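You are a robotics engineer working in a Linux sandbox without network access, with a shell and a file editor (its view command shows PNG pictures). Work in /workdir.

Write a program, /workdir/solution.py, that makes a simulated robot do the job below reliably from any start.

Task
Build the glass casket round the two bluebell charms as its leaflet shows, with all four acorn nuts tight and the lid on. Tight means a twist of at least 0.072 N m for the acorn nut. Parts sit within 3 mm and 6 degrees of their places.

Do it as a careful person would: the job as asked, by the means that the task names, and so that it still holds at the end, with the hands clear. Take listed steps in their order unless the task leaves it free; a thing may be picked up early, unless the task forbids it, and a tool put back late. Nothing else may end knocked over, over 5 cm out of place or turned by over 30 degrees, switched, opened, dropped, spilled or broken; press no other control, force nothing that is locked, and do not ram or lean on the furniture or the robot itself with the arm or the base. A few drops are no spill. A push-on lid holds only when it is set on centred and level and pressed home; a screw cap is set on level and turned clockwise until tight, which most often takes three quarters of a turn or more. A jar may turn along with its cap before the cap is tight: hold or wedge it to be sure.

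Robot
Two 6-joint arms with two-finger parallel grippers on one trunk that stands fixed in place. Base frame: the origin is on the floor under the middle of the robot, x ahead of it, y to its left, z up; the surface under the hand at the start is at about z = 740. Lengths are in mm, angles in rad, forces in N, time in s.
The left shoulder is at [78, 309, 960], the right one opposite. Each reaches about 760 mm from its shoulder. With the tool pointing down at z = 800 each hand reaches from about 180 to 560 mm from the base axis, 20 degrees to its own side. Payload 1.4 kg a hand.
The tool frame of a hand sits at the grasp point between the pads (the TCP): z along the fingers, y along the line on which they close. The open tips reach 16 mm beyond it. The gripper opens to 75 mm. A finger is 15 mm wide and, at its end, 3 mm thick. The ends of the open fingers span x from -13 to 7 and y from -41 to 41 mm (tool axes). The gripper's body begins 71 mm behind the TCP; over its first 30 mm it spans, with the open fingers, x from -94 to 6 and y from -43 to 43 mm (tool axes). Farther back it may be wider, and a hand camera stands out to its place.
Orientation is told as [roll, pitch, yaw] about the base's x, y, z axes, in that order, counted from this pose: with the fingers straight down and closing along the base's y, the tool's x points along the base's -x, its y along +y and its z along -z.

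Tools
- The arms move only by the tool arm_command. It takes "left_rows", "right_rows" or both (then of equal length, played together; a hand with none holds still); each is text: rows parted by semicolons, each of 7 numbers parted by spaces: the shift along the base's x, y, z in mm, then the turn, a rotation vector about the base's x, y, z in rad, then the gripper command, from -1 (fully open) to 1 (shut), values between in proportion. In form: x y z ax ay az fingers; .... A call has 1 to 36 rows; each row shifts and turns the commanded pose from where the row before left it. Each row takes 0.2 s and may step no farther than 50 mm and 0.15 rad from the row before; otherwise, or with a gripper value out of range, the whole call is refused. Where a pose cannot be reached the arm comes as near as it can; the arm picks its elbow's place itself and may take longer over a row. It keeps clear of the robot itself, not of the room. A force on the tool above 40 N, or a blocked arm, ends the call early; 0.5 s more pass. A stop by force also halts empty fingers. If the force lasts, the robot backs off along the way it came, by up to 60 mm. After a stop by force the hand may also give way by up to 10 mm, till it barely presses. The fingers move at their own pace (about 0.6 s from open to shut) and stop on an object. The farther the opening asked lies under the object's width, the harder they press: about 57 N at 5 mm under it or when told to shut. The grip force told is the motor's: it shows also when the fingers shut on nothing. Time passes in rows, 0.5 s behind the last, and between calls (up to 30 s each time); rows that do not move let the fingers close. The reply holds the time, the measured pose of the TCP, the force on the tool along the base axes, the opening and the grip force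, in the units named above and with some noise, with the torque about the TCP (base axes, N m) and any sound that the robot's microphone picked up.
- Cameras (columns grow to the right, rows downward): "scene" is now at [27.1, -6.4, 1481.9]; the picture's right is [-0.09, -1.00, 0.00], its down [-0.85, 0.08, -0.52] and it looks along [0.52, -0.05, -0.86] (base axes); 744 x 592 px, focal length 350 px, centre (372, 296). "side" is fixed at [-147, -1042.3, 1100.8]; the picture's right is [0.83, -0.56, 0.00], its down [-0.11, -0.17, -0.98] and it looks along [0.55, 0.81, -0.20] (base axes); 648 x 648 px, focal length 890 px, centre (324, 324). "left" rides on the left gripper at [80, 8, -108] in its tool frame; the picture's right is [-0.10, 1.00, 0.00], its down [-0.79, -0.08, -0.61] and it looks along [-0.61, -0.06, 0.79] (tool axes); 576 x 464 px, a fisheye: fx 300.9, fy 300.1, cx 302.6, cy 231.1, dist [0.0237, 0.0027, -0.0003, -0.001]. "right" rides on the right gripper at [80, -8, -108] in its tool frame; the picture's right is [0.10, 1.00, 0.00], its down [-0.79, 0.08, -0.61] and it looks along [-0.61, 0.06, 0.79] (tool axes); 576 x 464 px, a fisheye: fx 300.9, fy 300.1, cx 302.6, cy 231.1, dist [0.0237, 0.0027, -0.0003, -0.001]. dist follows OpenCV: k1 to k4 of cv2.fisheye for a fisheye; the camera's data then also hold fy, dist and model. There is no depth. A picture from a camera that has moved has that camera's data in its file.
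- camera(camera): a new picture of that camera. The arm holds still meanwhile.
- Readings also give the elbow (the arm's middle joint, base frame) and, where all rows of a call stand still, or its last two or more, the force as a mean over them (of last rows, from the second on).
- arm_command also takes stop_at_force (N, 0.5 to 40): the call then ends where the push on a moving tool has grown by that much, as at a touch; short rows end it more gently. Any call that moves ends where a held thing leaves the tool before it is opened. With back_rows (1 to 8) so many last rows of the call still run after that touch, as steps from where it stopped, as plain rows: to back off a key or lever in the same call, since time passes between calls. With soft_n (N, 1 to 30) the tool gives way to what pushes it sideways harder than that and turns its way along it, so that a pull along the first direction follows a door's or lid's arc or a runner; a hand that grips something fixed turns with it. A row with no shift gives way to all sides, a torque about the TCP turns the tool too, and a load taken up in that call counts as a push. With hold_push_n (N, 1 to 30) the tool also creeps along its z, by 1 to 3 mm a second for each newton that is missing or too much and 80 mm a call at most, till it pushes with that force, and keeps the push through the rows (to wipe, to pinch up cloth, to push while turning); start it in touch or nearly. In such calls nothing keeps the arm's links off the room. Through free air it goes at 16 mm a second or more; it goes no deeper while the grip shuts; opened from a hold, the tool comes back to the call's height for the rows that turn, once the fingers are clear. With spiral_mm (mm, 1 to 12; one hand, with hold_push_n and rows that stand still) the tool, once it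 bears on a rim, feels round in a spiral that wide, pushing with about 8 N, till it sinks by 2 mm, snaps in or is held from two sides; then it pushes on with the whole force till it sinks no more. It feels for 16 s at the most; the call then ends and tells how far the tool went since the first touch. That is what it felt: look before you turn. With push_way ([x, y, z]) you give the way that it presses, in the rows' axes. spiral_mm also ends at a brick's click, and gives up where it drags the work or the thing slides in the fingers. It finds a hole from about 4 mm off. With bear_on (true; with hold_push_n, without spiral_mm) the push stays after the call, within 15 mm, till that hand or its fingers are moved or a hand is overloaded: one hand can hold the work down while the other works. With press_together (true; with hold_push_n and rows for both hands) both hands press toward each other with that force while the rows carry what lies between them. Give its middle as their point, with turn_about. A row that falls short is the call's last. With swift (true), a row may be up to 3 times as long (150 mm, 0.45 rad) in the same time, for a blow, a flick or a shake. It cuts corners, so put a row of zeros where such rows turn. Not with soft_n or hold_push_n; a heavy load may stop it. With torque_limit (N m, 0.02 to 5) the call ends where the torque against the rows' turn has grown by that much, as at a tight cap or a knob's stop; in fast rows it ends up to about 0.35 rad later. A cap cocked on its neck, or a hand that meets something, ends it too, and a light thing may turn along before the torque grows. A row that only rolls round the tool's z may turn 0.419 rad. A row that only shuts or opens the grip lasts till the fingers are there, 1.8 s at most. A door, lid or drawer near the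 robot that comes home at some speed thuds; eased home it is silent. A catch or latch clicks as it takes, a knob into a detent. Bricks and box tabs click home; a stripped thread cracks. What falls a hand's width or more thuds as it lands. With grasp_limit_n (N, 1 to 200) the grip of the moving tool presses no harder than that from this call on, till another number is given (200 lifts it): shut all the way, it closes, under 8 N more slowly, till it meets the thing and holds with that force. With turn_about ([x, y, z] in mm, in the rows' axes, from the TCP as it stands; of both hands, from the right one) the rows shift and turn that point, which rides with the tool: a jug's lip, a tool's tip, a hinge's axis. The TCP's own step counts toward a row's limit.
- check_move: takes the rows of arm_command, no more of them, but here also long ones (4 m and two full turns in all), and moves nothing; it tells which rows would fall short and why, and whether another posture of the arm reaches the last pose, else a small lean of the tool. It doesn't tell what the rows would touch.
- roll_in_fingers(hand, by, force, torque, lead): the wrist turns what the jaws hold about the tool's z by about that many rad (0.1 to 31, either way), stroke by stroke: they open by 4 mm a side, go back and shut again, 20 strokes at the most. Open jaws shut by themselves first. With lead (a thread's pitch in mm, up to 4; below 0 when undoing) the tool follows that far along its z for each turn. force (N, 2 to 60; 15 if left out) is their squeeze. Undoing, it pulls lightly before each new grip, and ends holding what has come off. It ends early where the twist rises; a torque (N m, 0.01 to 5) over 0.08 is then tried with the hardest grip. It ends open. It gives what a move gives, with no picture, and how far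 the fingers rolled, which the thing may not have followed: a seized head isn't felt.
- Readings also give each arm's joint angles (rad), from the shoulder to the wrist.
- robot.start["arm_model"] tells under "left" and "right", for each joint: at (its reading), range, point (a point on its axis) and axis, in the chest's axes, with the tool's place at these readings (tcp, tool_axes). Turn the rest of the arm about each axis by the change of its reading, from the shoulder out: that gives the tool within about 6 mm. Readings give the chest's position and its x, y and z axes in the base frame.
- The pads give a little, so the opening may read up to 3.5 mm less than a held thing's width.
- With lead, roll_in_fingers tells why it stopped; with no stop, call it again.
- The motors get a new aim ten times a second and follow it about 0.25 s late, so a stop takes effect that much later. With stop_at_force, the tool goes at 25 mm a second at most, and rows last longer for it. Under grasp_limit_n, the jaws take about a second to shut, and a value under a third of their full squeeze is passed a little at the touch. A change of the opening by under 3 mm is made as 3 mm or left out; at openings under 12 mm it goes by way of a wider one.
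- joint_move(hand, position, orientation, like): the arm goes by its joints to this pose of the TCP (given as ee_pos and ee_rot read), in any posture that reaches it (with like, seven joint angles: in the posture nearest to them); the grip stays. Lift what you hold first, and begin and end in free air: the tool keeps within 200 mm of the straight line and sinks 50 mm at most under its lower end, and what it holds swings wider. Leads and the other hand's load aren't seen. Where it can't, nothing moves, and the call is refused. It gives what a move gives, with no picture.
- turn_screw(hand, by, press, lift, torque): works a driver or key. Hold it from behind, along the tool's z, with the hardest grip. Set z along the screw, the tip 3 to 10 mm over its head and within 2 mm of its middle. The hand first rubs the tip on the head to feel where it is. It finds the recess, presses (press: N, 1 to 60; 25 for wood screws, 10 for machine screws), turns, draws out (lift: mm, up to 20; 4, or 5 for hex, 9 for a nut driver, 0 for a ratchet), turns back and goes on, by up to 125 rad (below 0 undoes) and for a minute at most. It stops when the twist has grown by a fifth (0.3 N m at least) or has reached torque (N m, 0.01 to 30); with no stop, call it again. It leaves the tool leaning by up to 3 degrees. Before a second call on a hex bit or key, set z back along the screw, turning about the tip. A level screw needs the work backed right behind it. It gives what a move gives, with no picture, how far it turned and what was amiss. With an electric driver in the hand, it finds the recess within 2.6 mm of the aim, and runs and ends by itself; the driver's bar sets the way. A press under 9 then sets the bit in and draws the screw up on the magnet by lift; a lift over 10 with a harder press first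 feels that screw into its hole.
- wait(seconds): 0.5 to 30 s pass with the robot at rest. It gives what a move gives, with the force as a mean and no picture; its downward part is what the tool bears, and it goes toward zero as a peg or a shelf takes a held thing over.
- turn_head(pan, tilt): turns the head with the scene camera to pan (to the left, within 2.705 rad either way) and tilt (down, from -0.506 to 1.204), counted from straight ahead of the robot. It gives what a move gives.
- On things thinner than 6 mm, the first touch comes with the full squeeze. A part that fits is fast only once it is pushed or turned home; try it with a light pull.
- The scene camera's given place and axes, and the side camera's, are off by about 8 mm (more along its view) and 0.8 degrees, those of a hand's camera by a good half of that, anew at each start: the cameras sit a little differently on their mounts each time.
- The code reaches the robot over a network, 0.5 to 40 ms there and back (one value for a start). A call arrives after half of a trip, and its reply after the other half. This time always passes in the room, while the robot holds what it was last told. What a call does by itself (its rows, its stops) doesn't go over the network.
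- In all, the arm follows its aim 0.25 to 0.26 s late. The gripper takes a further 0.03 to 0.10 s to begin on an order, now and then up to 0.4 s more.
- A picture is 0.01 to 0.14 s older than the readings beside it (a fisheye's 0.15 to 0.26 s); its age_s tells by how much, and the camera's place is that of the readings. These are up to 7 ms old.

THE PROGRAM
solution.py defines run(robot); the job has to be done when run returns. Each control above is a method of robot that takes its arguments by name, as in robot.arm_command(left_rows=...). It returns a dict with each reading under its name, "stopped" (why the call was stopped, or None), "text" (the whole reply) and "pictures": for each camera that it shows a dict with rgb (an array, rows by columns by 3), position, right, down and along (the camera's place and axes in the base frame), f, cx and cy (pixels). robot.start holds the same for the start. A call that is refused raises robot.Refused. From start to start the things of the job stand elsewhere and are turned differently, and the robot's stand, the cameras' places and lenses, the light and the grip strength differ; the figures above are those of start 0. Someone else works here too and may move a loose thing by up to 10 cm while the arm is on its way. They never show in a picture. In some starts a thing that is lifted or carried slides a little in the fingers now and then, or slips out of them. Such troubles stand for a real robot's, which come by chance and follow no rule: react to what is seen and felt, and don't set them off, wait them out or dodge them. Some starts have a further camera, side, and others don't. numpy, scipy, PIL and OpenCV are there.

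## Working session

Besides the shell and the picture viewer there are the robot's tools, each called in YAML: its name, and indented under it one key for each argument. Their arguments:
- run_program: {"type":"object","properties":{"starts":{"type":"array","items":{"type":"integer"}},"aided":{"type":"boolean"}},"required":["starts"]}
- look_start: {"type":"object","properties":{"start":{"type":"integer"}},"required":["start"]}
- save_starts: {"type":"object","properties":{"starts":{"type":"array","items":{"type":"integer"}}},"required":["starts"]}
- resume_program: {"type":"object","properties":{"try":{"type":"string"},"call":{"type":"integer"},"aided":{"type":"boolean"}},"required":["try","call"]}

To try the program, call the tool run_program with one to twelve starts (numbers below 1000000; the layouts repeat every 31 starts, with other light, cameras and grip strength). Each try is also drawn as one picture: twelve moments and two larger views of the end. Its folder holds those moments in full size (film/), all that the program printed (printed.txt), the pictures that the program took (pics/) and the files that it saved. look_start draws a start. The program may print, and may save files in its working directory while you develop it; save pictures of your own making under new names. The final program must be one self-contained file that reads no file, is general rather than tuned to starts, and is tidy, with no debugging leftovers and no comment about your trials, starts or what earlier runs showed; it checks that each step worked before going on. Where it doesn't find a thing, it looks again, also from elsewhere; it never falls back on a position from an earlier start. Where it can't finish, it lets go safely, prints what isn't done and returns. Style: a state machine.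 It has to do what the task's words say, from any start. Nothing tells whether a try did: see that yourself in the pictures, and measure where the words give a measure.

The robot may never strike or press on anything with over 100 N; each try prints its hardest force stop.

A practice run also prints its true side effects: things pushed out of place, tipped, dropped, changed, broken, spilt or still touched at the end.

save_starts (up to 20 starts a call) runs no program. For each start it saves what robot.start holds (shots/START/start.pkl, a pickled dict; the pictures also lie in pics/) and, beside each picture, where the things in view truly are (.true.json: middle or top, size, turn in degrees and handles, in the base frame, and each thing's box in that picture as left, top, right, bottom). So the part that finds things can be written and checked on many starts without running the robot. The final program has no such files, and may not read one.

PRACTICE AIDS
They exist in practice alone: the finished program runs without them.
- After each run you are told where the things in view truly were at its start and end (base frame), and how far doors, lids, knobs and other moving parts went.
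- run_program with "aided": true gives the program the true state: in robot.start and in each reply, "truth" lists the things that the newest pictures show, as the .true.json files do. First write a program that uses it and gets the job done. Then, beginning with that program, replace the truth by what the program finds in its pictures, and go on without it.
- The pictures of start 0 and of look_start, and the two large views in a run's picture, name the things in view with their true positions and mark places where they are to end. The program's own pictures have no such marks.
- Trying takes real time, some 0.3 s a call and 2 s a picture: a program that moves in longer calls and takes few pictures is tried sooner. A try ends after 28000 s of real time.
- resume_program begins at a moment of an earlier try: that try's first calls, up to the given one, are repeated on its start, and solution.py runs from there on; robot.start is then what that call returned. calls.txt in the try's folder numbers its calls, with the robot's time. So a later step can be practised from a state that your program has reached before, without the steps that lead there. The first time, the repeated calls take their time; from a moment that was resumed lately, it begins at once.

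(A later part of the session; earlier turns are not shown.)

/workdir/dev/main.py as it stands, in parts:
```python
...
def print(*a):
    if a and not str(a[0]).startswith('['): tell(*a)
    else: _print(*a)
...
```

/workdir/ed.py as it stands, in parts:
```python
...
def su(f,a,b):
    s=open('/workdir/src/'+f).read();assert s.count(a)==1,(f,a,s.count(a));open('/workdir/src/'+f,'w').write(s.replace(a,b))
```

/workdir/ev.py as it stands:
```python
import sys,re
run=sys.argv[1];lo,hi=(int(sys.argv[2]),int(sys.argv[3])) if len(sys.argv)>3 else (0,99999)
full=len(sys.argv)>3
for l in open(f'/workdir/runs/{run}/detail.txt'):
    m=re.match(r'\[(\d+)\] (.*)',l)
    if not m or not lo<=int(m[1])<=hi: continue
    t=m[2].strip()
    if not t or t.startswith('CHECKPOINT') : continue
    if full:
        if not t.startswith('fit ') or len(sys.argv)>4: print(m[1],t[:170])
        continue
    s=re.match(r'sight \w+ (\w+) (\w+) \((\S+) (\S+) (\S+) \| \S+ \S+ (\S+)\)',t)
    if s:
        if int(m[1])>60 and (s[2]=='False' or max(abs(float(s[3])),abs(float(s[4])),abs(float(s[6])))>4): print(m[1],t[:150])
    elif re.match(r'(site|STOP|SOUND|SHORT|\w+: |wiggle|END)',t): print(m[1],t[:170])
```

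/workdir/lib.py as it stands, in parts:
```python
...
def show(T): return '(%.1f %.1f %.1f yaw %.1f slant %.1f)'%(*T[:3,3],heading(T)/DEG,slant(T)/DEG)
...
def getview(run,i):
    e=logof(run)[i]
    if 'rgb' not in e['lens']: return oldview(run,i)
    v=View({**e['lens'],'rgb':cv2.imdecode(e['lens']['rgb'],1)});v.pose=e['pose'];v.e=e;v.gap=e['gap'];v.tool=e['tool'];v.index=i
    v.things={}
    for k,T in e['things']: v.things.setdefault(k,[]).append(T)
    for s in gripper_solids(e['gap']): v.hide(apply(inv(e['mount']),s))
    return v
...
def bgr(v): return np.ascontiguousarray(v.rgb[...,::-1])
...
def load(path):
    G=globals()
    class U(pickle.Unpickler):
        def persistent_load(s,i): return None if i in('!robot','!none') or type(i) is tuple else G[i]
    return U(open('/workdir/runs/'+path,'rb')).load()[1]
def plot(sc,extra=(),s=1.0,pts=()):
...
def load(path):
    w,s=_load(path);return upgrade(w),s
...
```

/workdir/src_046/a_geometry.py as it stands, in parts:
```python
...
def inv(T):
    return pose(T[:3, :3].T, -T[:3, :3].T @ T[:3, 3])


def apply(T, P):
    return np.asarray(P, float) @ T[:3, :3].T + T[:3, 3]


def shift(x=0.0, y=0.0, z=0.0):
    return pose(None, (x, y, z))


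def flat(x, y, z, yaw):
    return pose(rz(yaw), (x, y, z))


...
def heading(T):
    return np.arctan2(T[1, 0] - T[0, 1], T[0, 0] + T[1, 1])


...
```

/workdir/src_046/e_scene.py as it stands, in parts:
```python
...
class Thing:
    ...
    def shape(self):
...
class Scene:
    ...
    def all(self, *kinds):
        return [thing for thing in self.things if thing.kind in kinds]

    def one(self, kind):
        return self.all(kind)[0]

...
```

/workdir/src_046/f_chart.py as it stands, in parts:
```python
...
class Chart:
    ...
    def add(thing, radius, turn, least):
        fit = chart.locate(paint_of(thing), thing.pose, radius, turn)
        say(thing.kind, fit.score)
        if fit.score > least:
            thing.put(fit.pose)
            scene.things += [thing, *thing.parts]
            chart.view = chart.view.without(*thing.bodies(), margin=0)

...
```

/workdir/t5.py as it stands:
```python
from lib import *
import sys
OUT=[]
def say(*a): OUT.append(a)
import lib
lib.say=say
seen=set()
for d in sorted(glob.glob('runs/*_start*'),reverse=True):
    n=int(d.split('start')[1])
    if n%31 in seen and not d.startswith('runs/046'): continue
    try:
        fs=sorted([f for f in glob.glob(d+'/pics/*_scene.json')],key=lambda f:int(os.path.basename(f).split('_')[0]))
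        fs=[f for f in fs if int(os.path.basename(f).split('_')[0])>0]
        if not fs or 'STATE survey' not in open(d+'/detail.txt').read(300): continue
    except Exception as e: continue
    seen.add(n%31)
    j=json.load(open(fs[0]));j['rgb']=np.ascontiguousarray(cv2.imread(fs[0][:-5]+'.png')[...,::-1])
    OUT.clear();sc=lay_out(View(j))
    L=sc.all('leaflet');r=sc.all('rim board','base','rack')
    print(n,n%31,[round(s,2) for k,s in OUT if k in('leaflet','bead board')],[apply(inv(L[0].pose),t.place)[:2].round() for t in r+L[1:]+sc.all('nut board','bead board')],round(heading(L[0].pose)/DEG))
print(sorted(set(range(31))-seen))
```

```bash
cd /workdir && python3 ev.py 046_start148 575 650 | cut -c1-200 | head -80; cat src/i_reach.py
```

```text
575 sight left rack True (0.91 -0.17 -0.20 | 0.00 0.00 0.09) None 18
575 confirm long pane 0.41 (0.00 -0.19 -0.00 | 0.03 -0.09 -0.17)
586 offset 0.16
586 sight left base True (0.98 0.08 -0.05 | 0.00 0.00 -0.30) 17 17
586 miss [ -1.27  -1.65 -16.55] [-0.03  0.39 -0.93]
598 sight left base True (0.10 0.26 0.13 | 0.00 0.00 0.10) 17 17
598 miss [-1.04  0.75 -1.1 ] [0.08 0.34 0.01]
602 sight left base True (-0.23 -0.07 -0.12 | 0.00 0.00 -0.05) 17 17
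602 miss [0.13 0.16 0.4 ] [-0.04 -0.09  0.09]
606 entry -2.85 (-0.15 0.68 -2.85 | -0.19 -0.12 -0.01)
613 end -0.65 (0.21 0.53 -0.65 | -0.25 -0.22 0.14)
618 sight left base True (0.08 -0.38 0.09 | 0.00 0.00 0.03) None 19
621 sight left base True (0.18 0.58 -0.09 | 0.00 0.00 0.29) 19 19
621 inspect long pane 0.38 123 (-0.83 1.12 1.30 | 1.48 -0.32 0.04)
621 STATE fit_panes 1155 934.8
621 STATE return_rack 1155 934.8
621 STATE gather_nuts 1155 934.8
621 gather_nuts: the nut cannot be raked
621 STATE recover 1182 934.8
621 STATE check_parts 1182 934.8
621 STATE fit_cushion 1182 934.8
621 STATE fit_charms 1182 934.8
621 STATE fit_panes 1182 934.8
621 STATE return_rack 1182 934.8
621 STATE gather_nuts 1182 934.8
624 study r nut 1.28 (616.6 -288.8 746.4 yaw -162.4 slant 90.0) [ 612. -290.]
627 study r nut 1.29 (616.2 -289.1 746.4 yaw -161.9 slant 90.0) [ 610. -291.]
627 gather_nuts: the nut cannot be raked
627 STATE recover 1234 978.4
627 STATE check_parts 1234 978.4
627 STATE fit_cushion 1234 978.4
627 STATE fit_charms 1234 978.4
627 STATE fit_panes 1234 978.4
627 STATE return_rack 1234 978.4
627 STATE gather_nuts 1234 978.4
629 study r nut 1.32 (616.9 -288.8 746.4 yaw -163.0 slant 90.0) [ 612. -290.]
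631 study r nut 1.31 (616.2 -289.2 746.4 yaw -162.2 slant 90.0) [ 610. -291.]
631 gather_nuts: the nut cannot be raked
631 STATE recover 1279 1012.7
631 STATE check_parts 1279 1012.7
631 STATE fit_cushion 1279 1012.7
631 STATE fit_charms 1279 1012.7
631 STATE fit_panes 1279 1012.7
631 STATE return_rack 1279 1012.7
631 STATE gather_nuts 1279 1012.7
633 study r nut 1.31 (616.6 -289.0 746.4 yaw -162.5 slant 90.0) [ 611. -291.]
635 study r nut 1.32 (616.1 -289.2 746.4 yaw -162.4 slant 90.0) [ 610. -291.]
635 gather_nuts: the nut cannot be raked
635 STATE recover 1322 1046.6
635 STATE check_parts 1322 1046.6
635 STATE fit_cushion 1322 1046.6
635 STATE fit_charms 1322 1046.6
635 STATE fit_panes 1322 1046.6
635 STATE return_rack 1322 1046.6
635 STATE gather_nuts 1322 1046.6
637 study r nut 1.3 (616.6 -288.8 746.4 yaw -162.9 slant 90.0) [ 611. -290.]
639 study r nut 1.29 (616.5 -289.0 746.4 yaw -161.9 slant 90.0) [ 610. -291.]
639 gather_nuts: the nut cannot be raked
639 STATE recover 1366 1080.1
639 STATE check_parts 1366 1080.1
639 STATE fit_cushion 1366 1080.1
639 STATE fit_charms 1366 1080.1
639 STATE fit_panes 1366 1080.1
639 STATE return_rack 1366 1080.1
639 STATE gather_nuts 1366 1080.1
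641 study r nut 1.27 (615.7 -289.1 746.4 yaw -161.9 slant 90.0) [ 610. -291.]
644 study r nut 1.28 (616.4 -289.1 746.4 yaw -162.2 slant 90.0) [ 609. -291.]
644 gather_nuts: the nut cannot be raked
644 END recover setbacks 9 tight 0 seated 7


# ---------------------------------------------------------------- things beyond reach

def hook_pose(place, direction, bar, aside, pitch, margin):
    """Pose of the rim round a place, with one bar on the table `margin` beyond it and the rest pitched up."""
    inner, half = (31, 51) if bar % 2 else (51, 31)
    edge = flat(*place[:2], TABLE + 0.5, direction) @ shift(margin + 13, aside * (half - margin))
    return edge @ pose(ry(pitch)) @ shift(-inner - 13) @ pose(rz(-bar * np.pi / 2))


class Gatherer(Worker):
    """Brings into reach what lies too far: small things with the rim as a rake, panes by sliding their rack."""

    rack_home = None

    def free(self, thing):
        """Makes a thing that cannot be picked up as it lies easier to get at."""
        loose = [other for other in self.scene.all("cushion", "lid", *SMALL) if other is not thing and self.carrier(other) is None]
        for other in sorted(loose, key=lambda other: norm(other.place - thing.place))[:3]:
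            if pick_cost(self, other) < np.inf and pick_cost(self, thing, [other]) < pick_cost(self, thing) - 5:
                return self.put_aside(other)
        thing.studied = False
        if thing.kind not in SMALL or self.carrier(self.scene.one("rim")) is not None:
            raise Trouble("the %s cannot be reached" % thing.kind)
        self.rake(thing)

    def free_run(self, arm, thing, direction):
        """The places through which a small thing can be drawn in that direction."""
        radius = 18 if thing.kind == "charm" else 10
        ignore = self.scene.all(*SMALL) + self.scene.all("nut board") * bool(thing.corners()[:, 2].max() > TABLE + 17)
        run = thing.middle + np.outer(np.arange(0, 161, 8), rz(direction)[:, 0])
        room = self.scene.free_around(run, ignore)
        stop = (room < min(radius + 4, room[0] - 1)) | (np.array([arm.distance(p) for p in run]) < 570)
        return run[:np.r_[stop, True].argmax()]

    def rake_path(self, arm, grip, thing, start, run):
        """The rim's poses while it draws a thing along the run, as far as rim and hand stay clear."""
        skin, small, path, lift = Thing("rim", None).skin(), self.scene.all("rim", *SMALL), [], 0
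        highest = 10 if thing.corners()[:, 2].max() > TABLE + 17 else 1.5
        for place in run:
            T = shift(*(place - run[0])) @ start
            while self.scene.clearance(apply(shift(z=lift) @ T, skin), small, table=False) < 1 and lift <= highest:
                lift += 1
            T = shift(z=lift) @ T
            hand = placed(arm.side, T @ grip.pose, hand_points(13))
            if lift > highest or self.scene.clearance(hand, small, table=False) < 1.5 or arm.spare(T @ grip.pose) < 8:
                break
            path.append(T)
        return path

    def plan_rake(self, thing):
        """The best way to drop the rim over a thing and draw it nearer: a plan, and the rim's path."""
        rim, arm, radius = self.scene.one("rim"), self.nearest_arm(thing.middle), 17 if thing.kind == "charm" else 9
        outward, skin, starts = arm.azimuth(thing.middle), rim.skin(), []
        for grip in rake_grips(rim):
            T = rim.pose @ grip.pose
            cost = grip.cost + failure_cost(arm, grip, rim) + reach_cost(arm, T)
            cost += room_cost(arm, T, grip.opening, rim, self.scene.all("rim board"))
            bars = [bar for bar in range(4) if rz(bar * np.pi / 2)[:, 0] @ grip.pose[:3, 3] < 0 and cost < np.inf]
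            for bar, turn, aside, pitch, margin in itertools.product(
                    bars, np.arange(-48, 49, 8) * DEG, (-1, 0, 1), np.arange(0, 19, 3) * DEG, (3.5, 6, 10)):
                start = hook_pose(thing.middle, outward + turn, bar, aside, pitch, radius + margin)
                total = cost + reach_cost(arm, start @ grip.pose) * 1.5 + 25 / margin + 10 * pitch
                if total < np.inf and all(apply(start @ grip.pose, points)[:, 2].min() > TABLE + gap
                                          for points, gap in ((BULK_POINTS, 7), (TIP_CORNERS, -1.1))):
                    starts.append((total, grip, start, outward + turn, margin))
        runs = {k: self.free_run(arm, thing, outward + np.pi + k * 8 * DEG) for k in range(-7, 8)}
        chosen, route, least = None, None, np.inf
        for cost, grip, start, direction, margin in sorted(starts, key=lambda entry: entry[0]):
            if cost >= least:
                break
            landing = apply(start, skin)
            room = min(self.scene.clearance(landing, [rim, thing], table=False),
                       self.scene.clearance(landing, self.scene.all("rim", "nut board", "rim board", *SMALL), table=False) - 4)
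            if room < 1:
                continue
            cost += max(4 - room, 0) + 4 * (thing.distance(landing).min() < 1)
            for k, run in runs.items():
                askew = abs(outward + k * 8 * DEG - direction)
                if askew > 25 * DEG or len(run) < 4 or cost + 8 * askew + max(arm.distance(run[-1]) - 610, 0) / 3 >= least:
                    continue
                path = self.rake_path(arm, grip, thing, start, run)
                end = run[max(len(path) - 2, 0)]
                total = cost + 8 * askew + max(arm.distance(end) - 610, 0) / 3
                if len(path) > 3 and total < least:
                    chosen, route, least = Plan(arm, grip, start, total), (path, end), total
        return chosen, route

    def rake(self, thing):
        rim = self.scene.one("rim")
        chosen, route = self.plan_rake(thing)
        if chosen is None:
            raise Trouble("the %s cannot be raked" % thing.kind)
        path, end = route
        arm = self.fetch(rim, chosen)
        arm.travel(above(arm, path[0] @ inv(arm.hold), 30))
        self.check_hold(arm, arm.look(), 2)
        goals = [T @ inv(arm.hold) for T in path]
        if arm.spare(goals[0]) < 4:
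            goals = [T @ chosen.grip.pose for T in path]
        arm.settle(shift(z=15) @ goals[0], (1.5, 1.5, 3), 1.0 * DEG, 5)
        say('   rake over', dif(goals[0], arm.pose), arm.spare(goals[0]))
        press_down(arm, goals[0], 0, beyond=3)
        say('   rake down', dif(goals[0], arm.pose)); arm.send([], hold=1); arm.look()
        for goal in goals[1:]:
            if arm.glide(shift(z=-1.5) @ goal, hold=0):
                break
        say('   rake end', dif(goals[-1], arm.pose)); arm.send([], hold=1); arm.look()
        arm.nudge(4 * unit(path[0][:3, 3] - path[-1][:3, 3]), hold=0)
        arm.rise(35)
        thing.put(shift(*(end - thing.middle)) @ thing.pose)
        for other in self.scene.all(*SMALL):
            other.studied &= norm(other.place - thing.place) > 150
        self.set_down(arm, arm.origin)
        self.study(thing)

    def slide_cost(self, thing, T, ignore=()):
        """What speaks against sliding the rack or the casket to a pose."""
        step, footprint = between(thing.pose, T), np.array(frame(*thing.solids[0, 1, :2], 4, 16))
        way, ignore = [moved(thing.pose, step * u) for u in np.linspace(0, 1, 7)[1:]], [thing, *thing.parts, *ignore]
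        now = self.scene.clearance(apply(thing.pose, footprint), ignore, table=False)
        room = self.scene.clearance(np.vstack([apply(A, footprint) for A in way]), ignore, table=False)
        if room < min(4, now - 1) or self.scene.inside([T[:3, 3]])[0] < 0.85 * thing.solids[0, 1, :2].min():
            return np.inf
        return max(15 - room, 0) / 3 + max(-self.scene.inside(apply(T, footprint)).min(), 0) / 8

    def plan_rack(self):
        """A plan that slides the rack to where the panes that are left can be picked up."""
        rack, targets, least = self.scene.one("rack"), [], np.inf
        pane = max(rack.parts, key=lambda pane: self.nearest_arm(pane.place).distance(pane.place))
        steps = itertools.product(range(-180, 21, 10), range(-150, 151, 15), [0], [0], [0], np.arange(-48, 49, 12) * DEG)
        for cost, step in sorted(((norm(step[:2]) / 12 + 8 * abs(step[5]), step) for step in steps)):
            T = moved(rack.pose, np.array(step))
            there = T @ rack.parts[pane]
            arm = self.nearest_arm(there[:3, 3])
            if cost < least + 3 and arm.distance(there[:3, 3]) < 625:
                cost += min(grip.cost + 2 * reach_cost(arm, there @ grip.pose) for grip in grips(pane))
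                cost += self.slide_cost(rack, T) if cost < least + 3 else np.inf
                if cost < np.inf:
                    targets.append((T, cost))
                    least = min(least, cost)
        chosen = plan(self, rack, targets, rail_grips())
        if chosen is None:
            inward = self.nearest_arm(rack.place).azimuth(rack.place) + np.pi
            targets = [shift(*45 * rz(inward + a)[:, 0]) @ rack.pose for a in (0, 0.3, -0.3, 0.6, -0.6)]
            chosen = plan(self, rack, [(T, self.slide_cost(rack, T) + k) for k, T in enumerate(targets)],
                          [grip for lean in (8, -8) for grip in rail_grips(lean * DEG)])
        return chosen

    def plan_rack_home(self):
        rack = self.scene.one("rack")
        step = between(self.rack_home, rack.pose)
        targets = [moved(self.rack_home, step * (*[min(left / norm(step[:3]), 1)] * 3, 0, 0, 0)) for left in (0, 12, 24, 34)]
        return plan(self, rack, [(T, 2 * k + min(self.slide_cost(rack, T), 50)) for k, T in enumerate(targets)], rail_grips())

    def drag(self, thing, chosen):
        """Slides the rack or the casket over the table."""
        if chosen is None:
            raise Trouble("no way to slide the " + thing.kind)
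        arm = self.take_hold(thing, chosen)
        if thing.kind == "rack" and self.rack_home is None:
            self.rack_home = thing.pose
        start, goal, arm.sliding = arm.pose, chosen.target @ inv(arm.hold), True
        step = between(start, goal)
        count = int(max(norm(step[:3]) / 15, abs(step[5]) / 0.1)) + 1
        for u in np.r_[np.arange(1, count + 1) / count, 1]:
            if arm.glide(moved(start, step * u), pace=5, hold=0) or norm(arm.aim[:3, 3] - arm.reading[:3, 3]) > 18:
                break
        say('   slid', dif(goal, arm.pose), arm.force)
        release(arm, chosen.grip.opening, 65)
        thing.put(flat(*thing.place[:2], TABLE, heading(thing.pose)))
        self.look_again(arm, thing)
```

```bash
cd /workdir && export OMP_NUM_THREADS=1 && cat > e1.py <<'EOF'
from ed import *
su('f_chart.py','''    # The other kit stands to the right, in line with this one.
    for leaflet, board in zip(scene.all("leaflet"), scene.all("nut board")):
        add(Thing("leaflet", leaflet.pose @ shift(y=-700)), 150, 0.1, 0.15)
        add(Thing("bead board", flat(*board.place, heading(leaflet.pose)) @ shift(y=-140)), 130, 0.1, 0.15)
''','''    # The other kit stands to the right, in line with this one. The leaflet that was found may be that of either kit.
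    for leaflet, base in zip(scene.all("leaflet"), scene.all("base")):
        ours = apply(inv(leaflet.pose), base.place)[1] < 350
        add(Thing("leaflet", leaflet.pose @ shift(y=-700 if ours else 700)), 150, 0.1, 0.15)
        for board in scene.all("nut board"):
            add(Thing("bead board", flat(*board.place, heading(leaflet.pose)) @ shift(y=-140)), 130, 0.1, 0.15)
''')
EOF
python3 e1.py; python3 t5.py | head -1; ls runs/046_start148/ | grep ck_06; cat > t6.py <<'EOF'
from lib import *
w,s=load('046_start148/ck_0627_recover.pkl')
for t in w.scene.things: print(t.kind,show(t.pose))
a=plot(w.scene,s=1.0)
b=bgr(getview('046_start148',624));c=bgr(getview('046_start148',627))
h=np.hstack([b,c]);h=cv2.resize(h,(1300,int(h.shape[0]*1300/h.shape[1])))
cv2.imwrite('pics/m.png',np.vstack([a[100:700],h]))
EOF
python3 t6.py; cat src/g_handling.py
```

```text
154 30 [np.float32(0.75), np.float32(0.61), np.float32(0.88)] [array([-93., 491.]), array([-159.,  728.]), array([-208.,  882.]), array([ -1., 689.]), array([-163.,  344.]), array([-151.,  194.])] -1
ck_0621_check_parts.pkl
ck_0621_fit_charms.pkl
ck_0621_fit_cushion.pkl
ck_0621_fit_panes.pkl
ck_0621_gather_nuts.pkl
ck_0621_recover.pkl
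ck_0621_return_rack.pkl
ck_0627_check_parts.pkl
ck_0627_fit_charms.pkl
ck_0627_fit_cushion.pkl
ck_0627_fit_panes.pkl
ck_0627_gather_nuts.pkl
ck_0627_recover.pkl
ck_0627_return_rack.pkl
ck_0631_check_parts.pkl
ck_0631_fit_charms.pkl
ck_0631_fit_cushion.pkl
ck_0631_fit_panes.pkl
ck_0631_gather_nuts.pkl
ck_0631_recover.pkl
ck_0631_return_rack.pkl
ck_0635_check_parts.pkl
ck_0635_fit_charms.pkl
ck_0635_fit_cushion.pkl
ck_0635_fit_panes.pkl
ck_0635_gather_nuts.pkl
ck_0635_recover.pkl
ck_0635_return_rack.pkl
ck_0639_check_parts.pkl
ck_0639_fit_charms.pkl
ck_0639_fit_cushion.pkl
ck_0639_fit_panes.pkl
ck_0639_gather_nuts.pkl
ck_0639_recover.pkl
ck_0639_return_rack.pkl
ck_0644_recover.pkl
slab (0.0 0.0 0.0 yaw 0.0 slant 0.0)
guard (0.0 0.0 0.0 yaw 0.0 slant 0.0)
cushion (372.0 8.8 751.9 yaw -89.7 slant 0.2)
rim board (556.6 -112.7 740.0 yaw -98.0 slant 0.0)
lid (364.7 -408.6 740.0 yaw 82.0 slant 0.0)
base (372.3 8.9 740.1 yaw 90.2 slant 0.0)
rack (487.9 286.4 739.7 yaw -71.5 slant 0.0)
short pane (372.1 65.9 751.7 yaw 0.2 slant 0.0)
long pane (335.3 8.8 751.7 yaw -89.8 slant 0.0)
short pane (372.4 -48.1 751.7 yaw 0.2 slant 0.0)
long pane (409.3 9.0 751.7 yaw 90.2 slant 0.0)
nut board (549.8 -244.8 740.0 yaw 178.9 slant 0.0)
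leaflet (664.1 124.4 740.0 yaw -2.0 slant 0.0)
rim (556.6 -112.7 757.0 yaw -98.0 slant 0.0)
wall (871.7 117.2 740.0 yaw -2.0 slant 0.0)
leaflet (660.8 -599.9 740.0 yaw -0.5 slant 0.0)
bead board (518.1 -396.8 740.0 yaw -0.9 slant 0.0)
charm (372.6 -17.3 761.2 yaw -179.2 slant 1.1)
nut (488.1 55.8 746.4 yaw -12.2 slant 90.0)
charm (371.5 34.3 761.1 yaw 179.5 slant 0.1)
nut (405.0 -144.4 746.5 yaw -0.1 slant 89.7)
nut (390.1 -317.6 746.4 yaw -110.8 slant 90.0)
nut (616.2 -289.1 746.4 yaw -161.9 slant 90.0)


# ---------------------------------------------------------------- ways to hold the parts

TIP_CORNERS = np.array([(6.7, 0, 16.8), (-4.2, 0, 16.2)])
TILTS = np.arange(-35, 46, 5) * DEG
QUARTERS = np.arange(4) * np.pi / 2
HALVES = QUARTERS[::2]
COVERS = ("rim", "lid")


class Grip:
    """The tool's pose on a thing, with the width between the pads and the opening to come in with.

    The fingertips go no lower than `floor`; at 0, they feel for what the thing lies on.
    """

    def __init__(self, point, yaw, tilt, depth, floor, width, opening, force, cost=0.0, lean=0.0):
        T = hand_pose((0, 0, 0), yaw, tilt, lean)
        T[:3, 3] = point - T[:3, :3] @ (1, 0, 16.5 - depth)
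        T[2, 3] += max(floor - apply(T, TIP_CORNERS)[:, 2].min(), 0)
        self.pose, self.tilt, self.width, self.opening, self.force, self.cost = T, tilt, width, opening, force, cost
        self.feels = apply(T, TIP_CORNERS)[:, 2].min() < 0.01 and floor == 0


def grips(thing):
    if thing.kind == "base":
        return [Grip((x, y, 47), yaw, tilt, 12, 0, 12, 34, 60, abs(tilt) * 10)
                for x, y in STUDS for yaw in QUARTERS for tilt in TILTS]
    if thing.kind == "cushion":
        return [Grip((0, 0, 6), yaw, tilt, 4, 2, 58, 75, 35, abs(tilt - 0.1) * 10) for yaw in HALVES for tilt in TILTS]
    if thing.kind == "charm":
        across = [Grip((0, 0, 3), yaw + turn, tilt, 4.5, 0, 34, 46, 25, abs(tilt) * 10 + abs(turn) * 2)
                  for yaw in HALVES for turn in np.arange(-45, 46, 15) * DEG for tilt in TILTS]
        # From the disc's far side to the tip of the bail.
        along = [Grip(rz(turn) @ (15 * np.cos(turn) - 6, -15 * np.sin(turn), 3), yaw + turn + np.pi / 2, tilt, 4.5, 0, 34, 66, 25,
                      abs(tilt) * 10 + 8 + abs(turn) * 15) for yaw in HALVES for turn in np.arange(-15, 16, 5) * DEG for tilt in TILTS]
        return across + along
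    if thing.kind == "lid":
        return [Grip((0, 0, 21), yaw, tilt, 7, 12, 14, 34, 40, abs(tilt) * 10 + 6 * abs(np.cos(yaw)))
                for yaw in np.arange(12) * np.pi / 6 for tilt in TILTS]
    if thing.kind == "rim":
        bars = [(x, y, 0) for x in (-15, 0, 15) for y in (37.5, -37.5)]
        bars += [(x, y, np.pi / 2) for x in (57.5, -57.5) for y in (-15, 0, 15)]
        floor = -4 if thing.place[2] > TABLE + 8 else 0
        return [Grip((x, y, 2), along + yaw, tilt, 5, floor, 13, 24, 60, abs(tilt) * 8 + np.hypot(x, y) / 15 - 2.5)
                for x, y, along in bars for yaw in HALVES for tilt in TILTS]
    if thing.kind == "nut":
        return upright_nut_grips(TILTS) if stands(thing) else LYING_NUT_GRIPS
    return [Grip((0, 0, PANE_HEIGHT - 7), yaw, tilt, 8, 0, 3, 20, 50, abs(tilt) * 10) for yaw in HALVES for tilt in TILTS]


def seating_grips(thing):
    """The grips from which the camera sees well enough how a part goes to its seat."""
    choices = [grip for grip in grips(thing) if thing.kind != "charm" or abs(grip.tilt) < 21 * DEG and grip.opening < 50]
    for grip in choices if thing.kind in COVERS else ():
        grip.cost += max(grip.tilt / DEG - 20, 0)
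    return choices


def rail_grips(lean=0.0):
    """Grips on the rack's rails. One that leans must be light, or it would tip the rack."""
    return [Grip((0, (k - 1.5) * PANE_PITCH, 15), yaw, tilt, 4, 10, 15.8, 30, 8 if lean else 40, abs(tilt) * 10, lean)
            for k in range(4) for yaw in HALVES for tilt in TILTS]


def casket_grips():
    """Grips on the middle of a bar of the seated rim, to slide the casket by."""
    bars = [(0, y, 0) for y in (37.5, -37.5)] + [(x, 0, np.pi / 2) for x in (57.5, -57.5)]
    return [Grip((x, y, POST_TOP + 2), along + yaw, tilt, 4, 0, 13, 24, 40, abs(tilt) * 10)
            for x, y, along in bars for yaw in HALVES for tilt in TILTS if abs(tilt) < (0.2 if x else 0.45)]


def rake_grips(rim):
    """Grips near the end of one of the rim's bars, with the fingers pointing along it. A short bar needs a deeper one."""
    tilts, deep = np.arange(35, 56, 4) * DEG, -4 if rim.place[2] > TABLE + 8 else -1.5
    return [Grip((-39.5 * s, y, 2.7), (1 - s) * np.pi / 2, tilt, 0, -1.5, 13, 24, 60)
            for s in (1, -1) for y in (37.5, -37.5) for tilt in tilts] + [
            Grip((x, -19 * s, 2.7), s * np.pi / 2, tilt, 3.5, deep, 13, 24, 60, 15)
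            for s in (1, -1) for x in (57.5, -57.5) for tilt in tilts]


def upright_nut_grips(tilts):
    return [Grip((0, 0, 4), yaw, tilt, 5.5, 0, 12.8, 26, 30, abs(tilt) * 10)
            for yaw in np.arange(24) * np.pi / 12 for tilt in tilts]


def lying_nut_grip(yaw, skew, tilt, aside=0.0):
    """A grip across a lying nut. `pointing` tells how far the fingers lean toward its flat end."""
    width = 12.8 * np.cos(skew) + 16 * abs(np.sin(skew))
    grip = Grip(rz(yaw + skew) @ (aside, 0, 6.4), yaw + skew, tilt, 7, 0, 12.8, width + 14, 30, abs(tilt) * 4 + abs(skew) * 15 + abs(aside))
    grip.pointing = -tilt * np.cos(yaw) * (skew == aside == 0)
    if skew == aside == 0:
        grip.pose[0, 3] -= apply(grip.pose, TIP_CORNERS)[:, 0].min() + NUT_MIDDLE - 0.6 if grip.pointing > 0.2 else 2
    grip.pose = inv(lying((0, 0), 0, 0)) @ grip.pose
    return grip


LYING_NUT_GRIPS = [lying_nut_grip(*way) for way in itertools.product(HALVES, np.arange(-80, 81, 20) * DEG, TILTS)]
LYING_NUT_GRIPS += [lying_nut_grip(*way) for way in itertools.product(HALVES, np.arange(-80, 91, 10) * DEG, TILTS[1::3], (-3, 3))]
UPRIGHTING_GRIPS = [grip for grip in LYING_NUT_GRIPS if grip.pointing > 0.4]


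class Plan:
    def __init__(self, arm, grip, target, cost):
        self.arm, self.grip, self.target, self.cost = arm, grip, target, cost


def reach_cost(arm, T, lift=15):
    """How near the arm is to the end of its reach at a pose, and that much above it."""
    spare = arm.spare(T)
    if spare >= 8:
        spare = min(spare, arm.spare(shift(z=lift) @ T))
    return np.inf if spare < 8 or arm.distance(T[:3, 3]) < 130 else max(45 - spare, 0) ** 2 / 150


def seating_cost(arm, T):
    return 2 * reach_cost(arm, T, 60)


def failure_cost(arm, grip, thing):
    return 6 * sum(other is arm and norm(between(failed.pose, grip.pose)[3:]) < 0.22 for other, failed in thing.failures)


def room_cost(arm, T, gap, thing, ignore=()):
    """How tight it is for the hand to come down to a pose."""
    points = placed(arm.side, T, hand_points(gap))
    if thing.kind in ("charm", "nut"):
        points[:, 2] = np.maximum(points[:, 2], points[:, 2].min() + 5)
    ignore = [thing, *thing.parts, *ignore]
    room = min(arm.scene.clearance(points + (0, 0, z), ignore, table=False) for z in (0, 12, 30))
    room = min(room, apply(T, BULK_POINTS)[:, 2].min() - TABLE - 5)
    return np.inf if room < 0.5 else max(7 - room, 0) ** 2 / 4


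def pick_cost(rig, thing, ignore=(), choices=None):
    """How hard it is to pick a thing up, at best."""
    picks = [(grip.cost + reach_cost(arm, thing.pose @ grip.pose), arm, grip) for arm in rig.arms for grip in choices or grips(thing)]
    least = np.inf
    for cost, arm, grip in sorted(picks, key=lambda pick: pick[0]):
        if cost < least:
            least = min(least, cost + room_cost(arm, thing.pose @ grip.pose, grip.opening, thing, ignore))
    return least


def plan(rig, thing, targets, choices=None, arms=None, end_cost=reach_cost):
    """The best arm and grip to bring a thing to one of the targets (pose, cost), or None."""
    chosen, least, picks = None, np.inf, []
    for arm, grip in itertools.product(arms or rig.arms, grips(thing) if choices is None else choices):
        picks.append((grip.cost + failure_cost(arm, grip, thing) + reach_cost(arm, thing.pose @ grip.pose), arm, grip))
    for cost, arm, grip in sorted(picks, key=lambda pick: pick[0]):
        if cost >= least:
            break
        cost += room_cost(arm, thing.pose @ grip.pose, grip.opening, thing)
        if cost >= least:
            continue
        ends = [(cost + extra + end_cost(arm, target @ grip.pose), target)
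                for target, extra in (targets(grip) if callable(targets) else targets) if cost + extra < least]
        for total, target in sorted(ends, key=lambda end: end[0])[:60]:
            if total >= least:
                break
            total += room_cost(arm, target @ grip.pose, grip.width + 6, thing)
            if total < least:
                chosen, least = Plan(arm, grip, target, total), total
    return chosen


def endings(rig, thing, targets, choices, count=30):
    """The best ways to hold a thing at the targets: (cost, arm, grip)."""
    ways = sorted(((grip.cost + extra + seating_cost(arm, target @ grip.pose), arm, grip, target)
                   for arm, grip, (target, extra) in itertools.product(rig.arms, choices, targets)), key=lambda way: way[0])
    found = []
    for cost, arm, grip, target in ways:
        if cost == np.inf or len(found) == count:
            break
        cost += room_cost(arm, target @ grip.pose, grip.width + 6, thing)
        if cost < np.inf:
            found.append((cost, arm, grip))
    return found


def onward_cost(ways, T):
    return min((cost + reach_cost(arm, T @ grip.pose) for cost, arm, grip in ways), default=np.inf)


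# ---------------------------------------------------------------- picking up and setting down

def above(arm, T, height):
    return arm.within_reach(shift(z=height) @ T, 8)


def grasp(arm, thing, grip):
    """Comes down on a thing from just above, and shuts the hand on it."""
    goal, touches = thing.pose @ grip.pose, grip.feels and (thing.kind == "nut" or slant(thing.pose) < 3 * DEG)
    if arm.glide(shift(z=4) @ goal, hold=1):
        raise Trouble("the hand met something over the " + thing.kind)
    if touches:
        arm.settle(shift(z=2.5) @ goal, (1.2, 1.2, 2.5), 1.0 * DEG, 4)
        high = press_down(arm, goal, 0, beyond=6)
        say('   touch', high, dif(goal, arm.pose))
        if high > {"nut": 6.5, "charm": 5}.get(thing.kind, 3.5):
            raise Trouble("the fingers came down on the " + thing.kind)
    else:
        arm.settle(goal, (1.5, 1.5, 1.0), 1.0 * DEG, 5)
        arm.relax()
    gap = arm.shut(grip.force)
    if not max(grip.width - 5, 1) < gap < grip.opening - 6:
        release(arm, grip.opening)
        raise Lost(thing, "was missed by the fingers")
    hold = inv(arm.pose) @ shift(z=(arm.pose[2, 3] - goal[2, 3]) * touches) @ thing.pose
    hold[1, 3] -= apply(hold, grip.pose[:3, 3])[1]
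    arm.held, arm.hold, arm.least_gap, thing.anchor = thing, hold, 0.55 * gap, None


def release(arm, opening, rise=45):
    arm.held = None
    arm.open_to(opening)
    arm.rise(rise, 15)


def press_down(arm, goal, press=3.0, beyond=8.0, follow=True):
    """Lowers the hand until it bears on something or is beyond the goal. Tells how far above the goal it ends."""
    if arm.pose[2, 3] - goal[2, 3] > 9:
        arm.glide(shift(z=4) @ goal, pace=6, hold=1)
    heights = [np.inf, arm.pose[2, 3]]
    for _ in range(14 + int(press / 2)):
        move = (goal[:3, 3] - arm.pose[:3, 3]) * (follow and arm.push < 4)
        stopped = arm.nudge((*np.clip(move[:2], -0.7, 0.7), -2.5), hold=1)
        heights.append(arm.pose[2, 3])
        bears = (arm.push > 7.5 + press or arm.force[2] > 13 + 1.5 * press) and heights[-3] - heights[-1] < 1.6
        if stopped or bears or heights[-1] < goal[2, 3] - beyond:
            break
    return heights[-1] - goal[2, 3]


def wiggle(arm, radius):
    """Works the hand round in a small spiral and back to its middle, keeping its push."""
    u = np.arange(1, 25) / 24
    size, angle = radius * np.minimum(np.sqrt(u / 0.7), (1 - u) / 0.3), 8 * np.pi * u
    arm.send([moved(arm.aim, np.array([r * np.cos(a), r * np.sin(a), 0, 0, 0, r / 300 * np.sin(2.3 * a)]))
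              for r, a in zip(size, angle)], hold=1)
```

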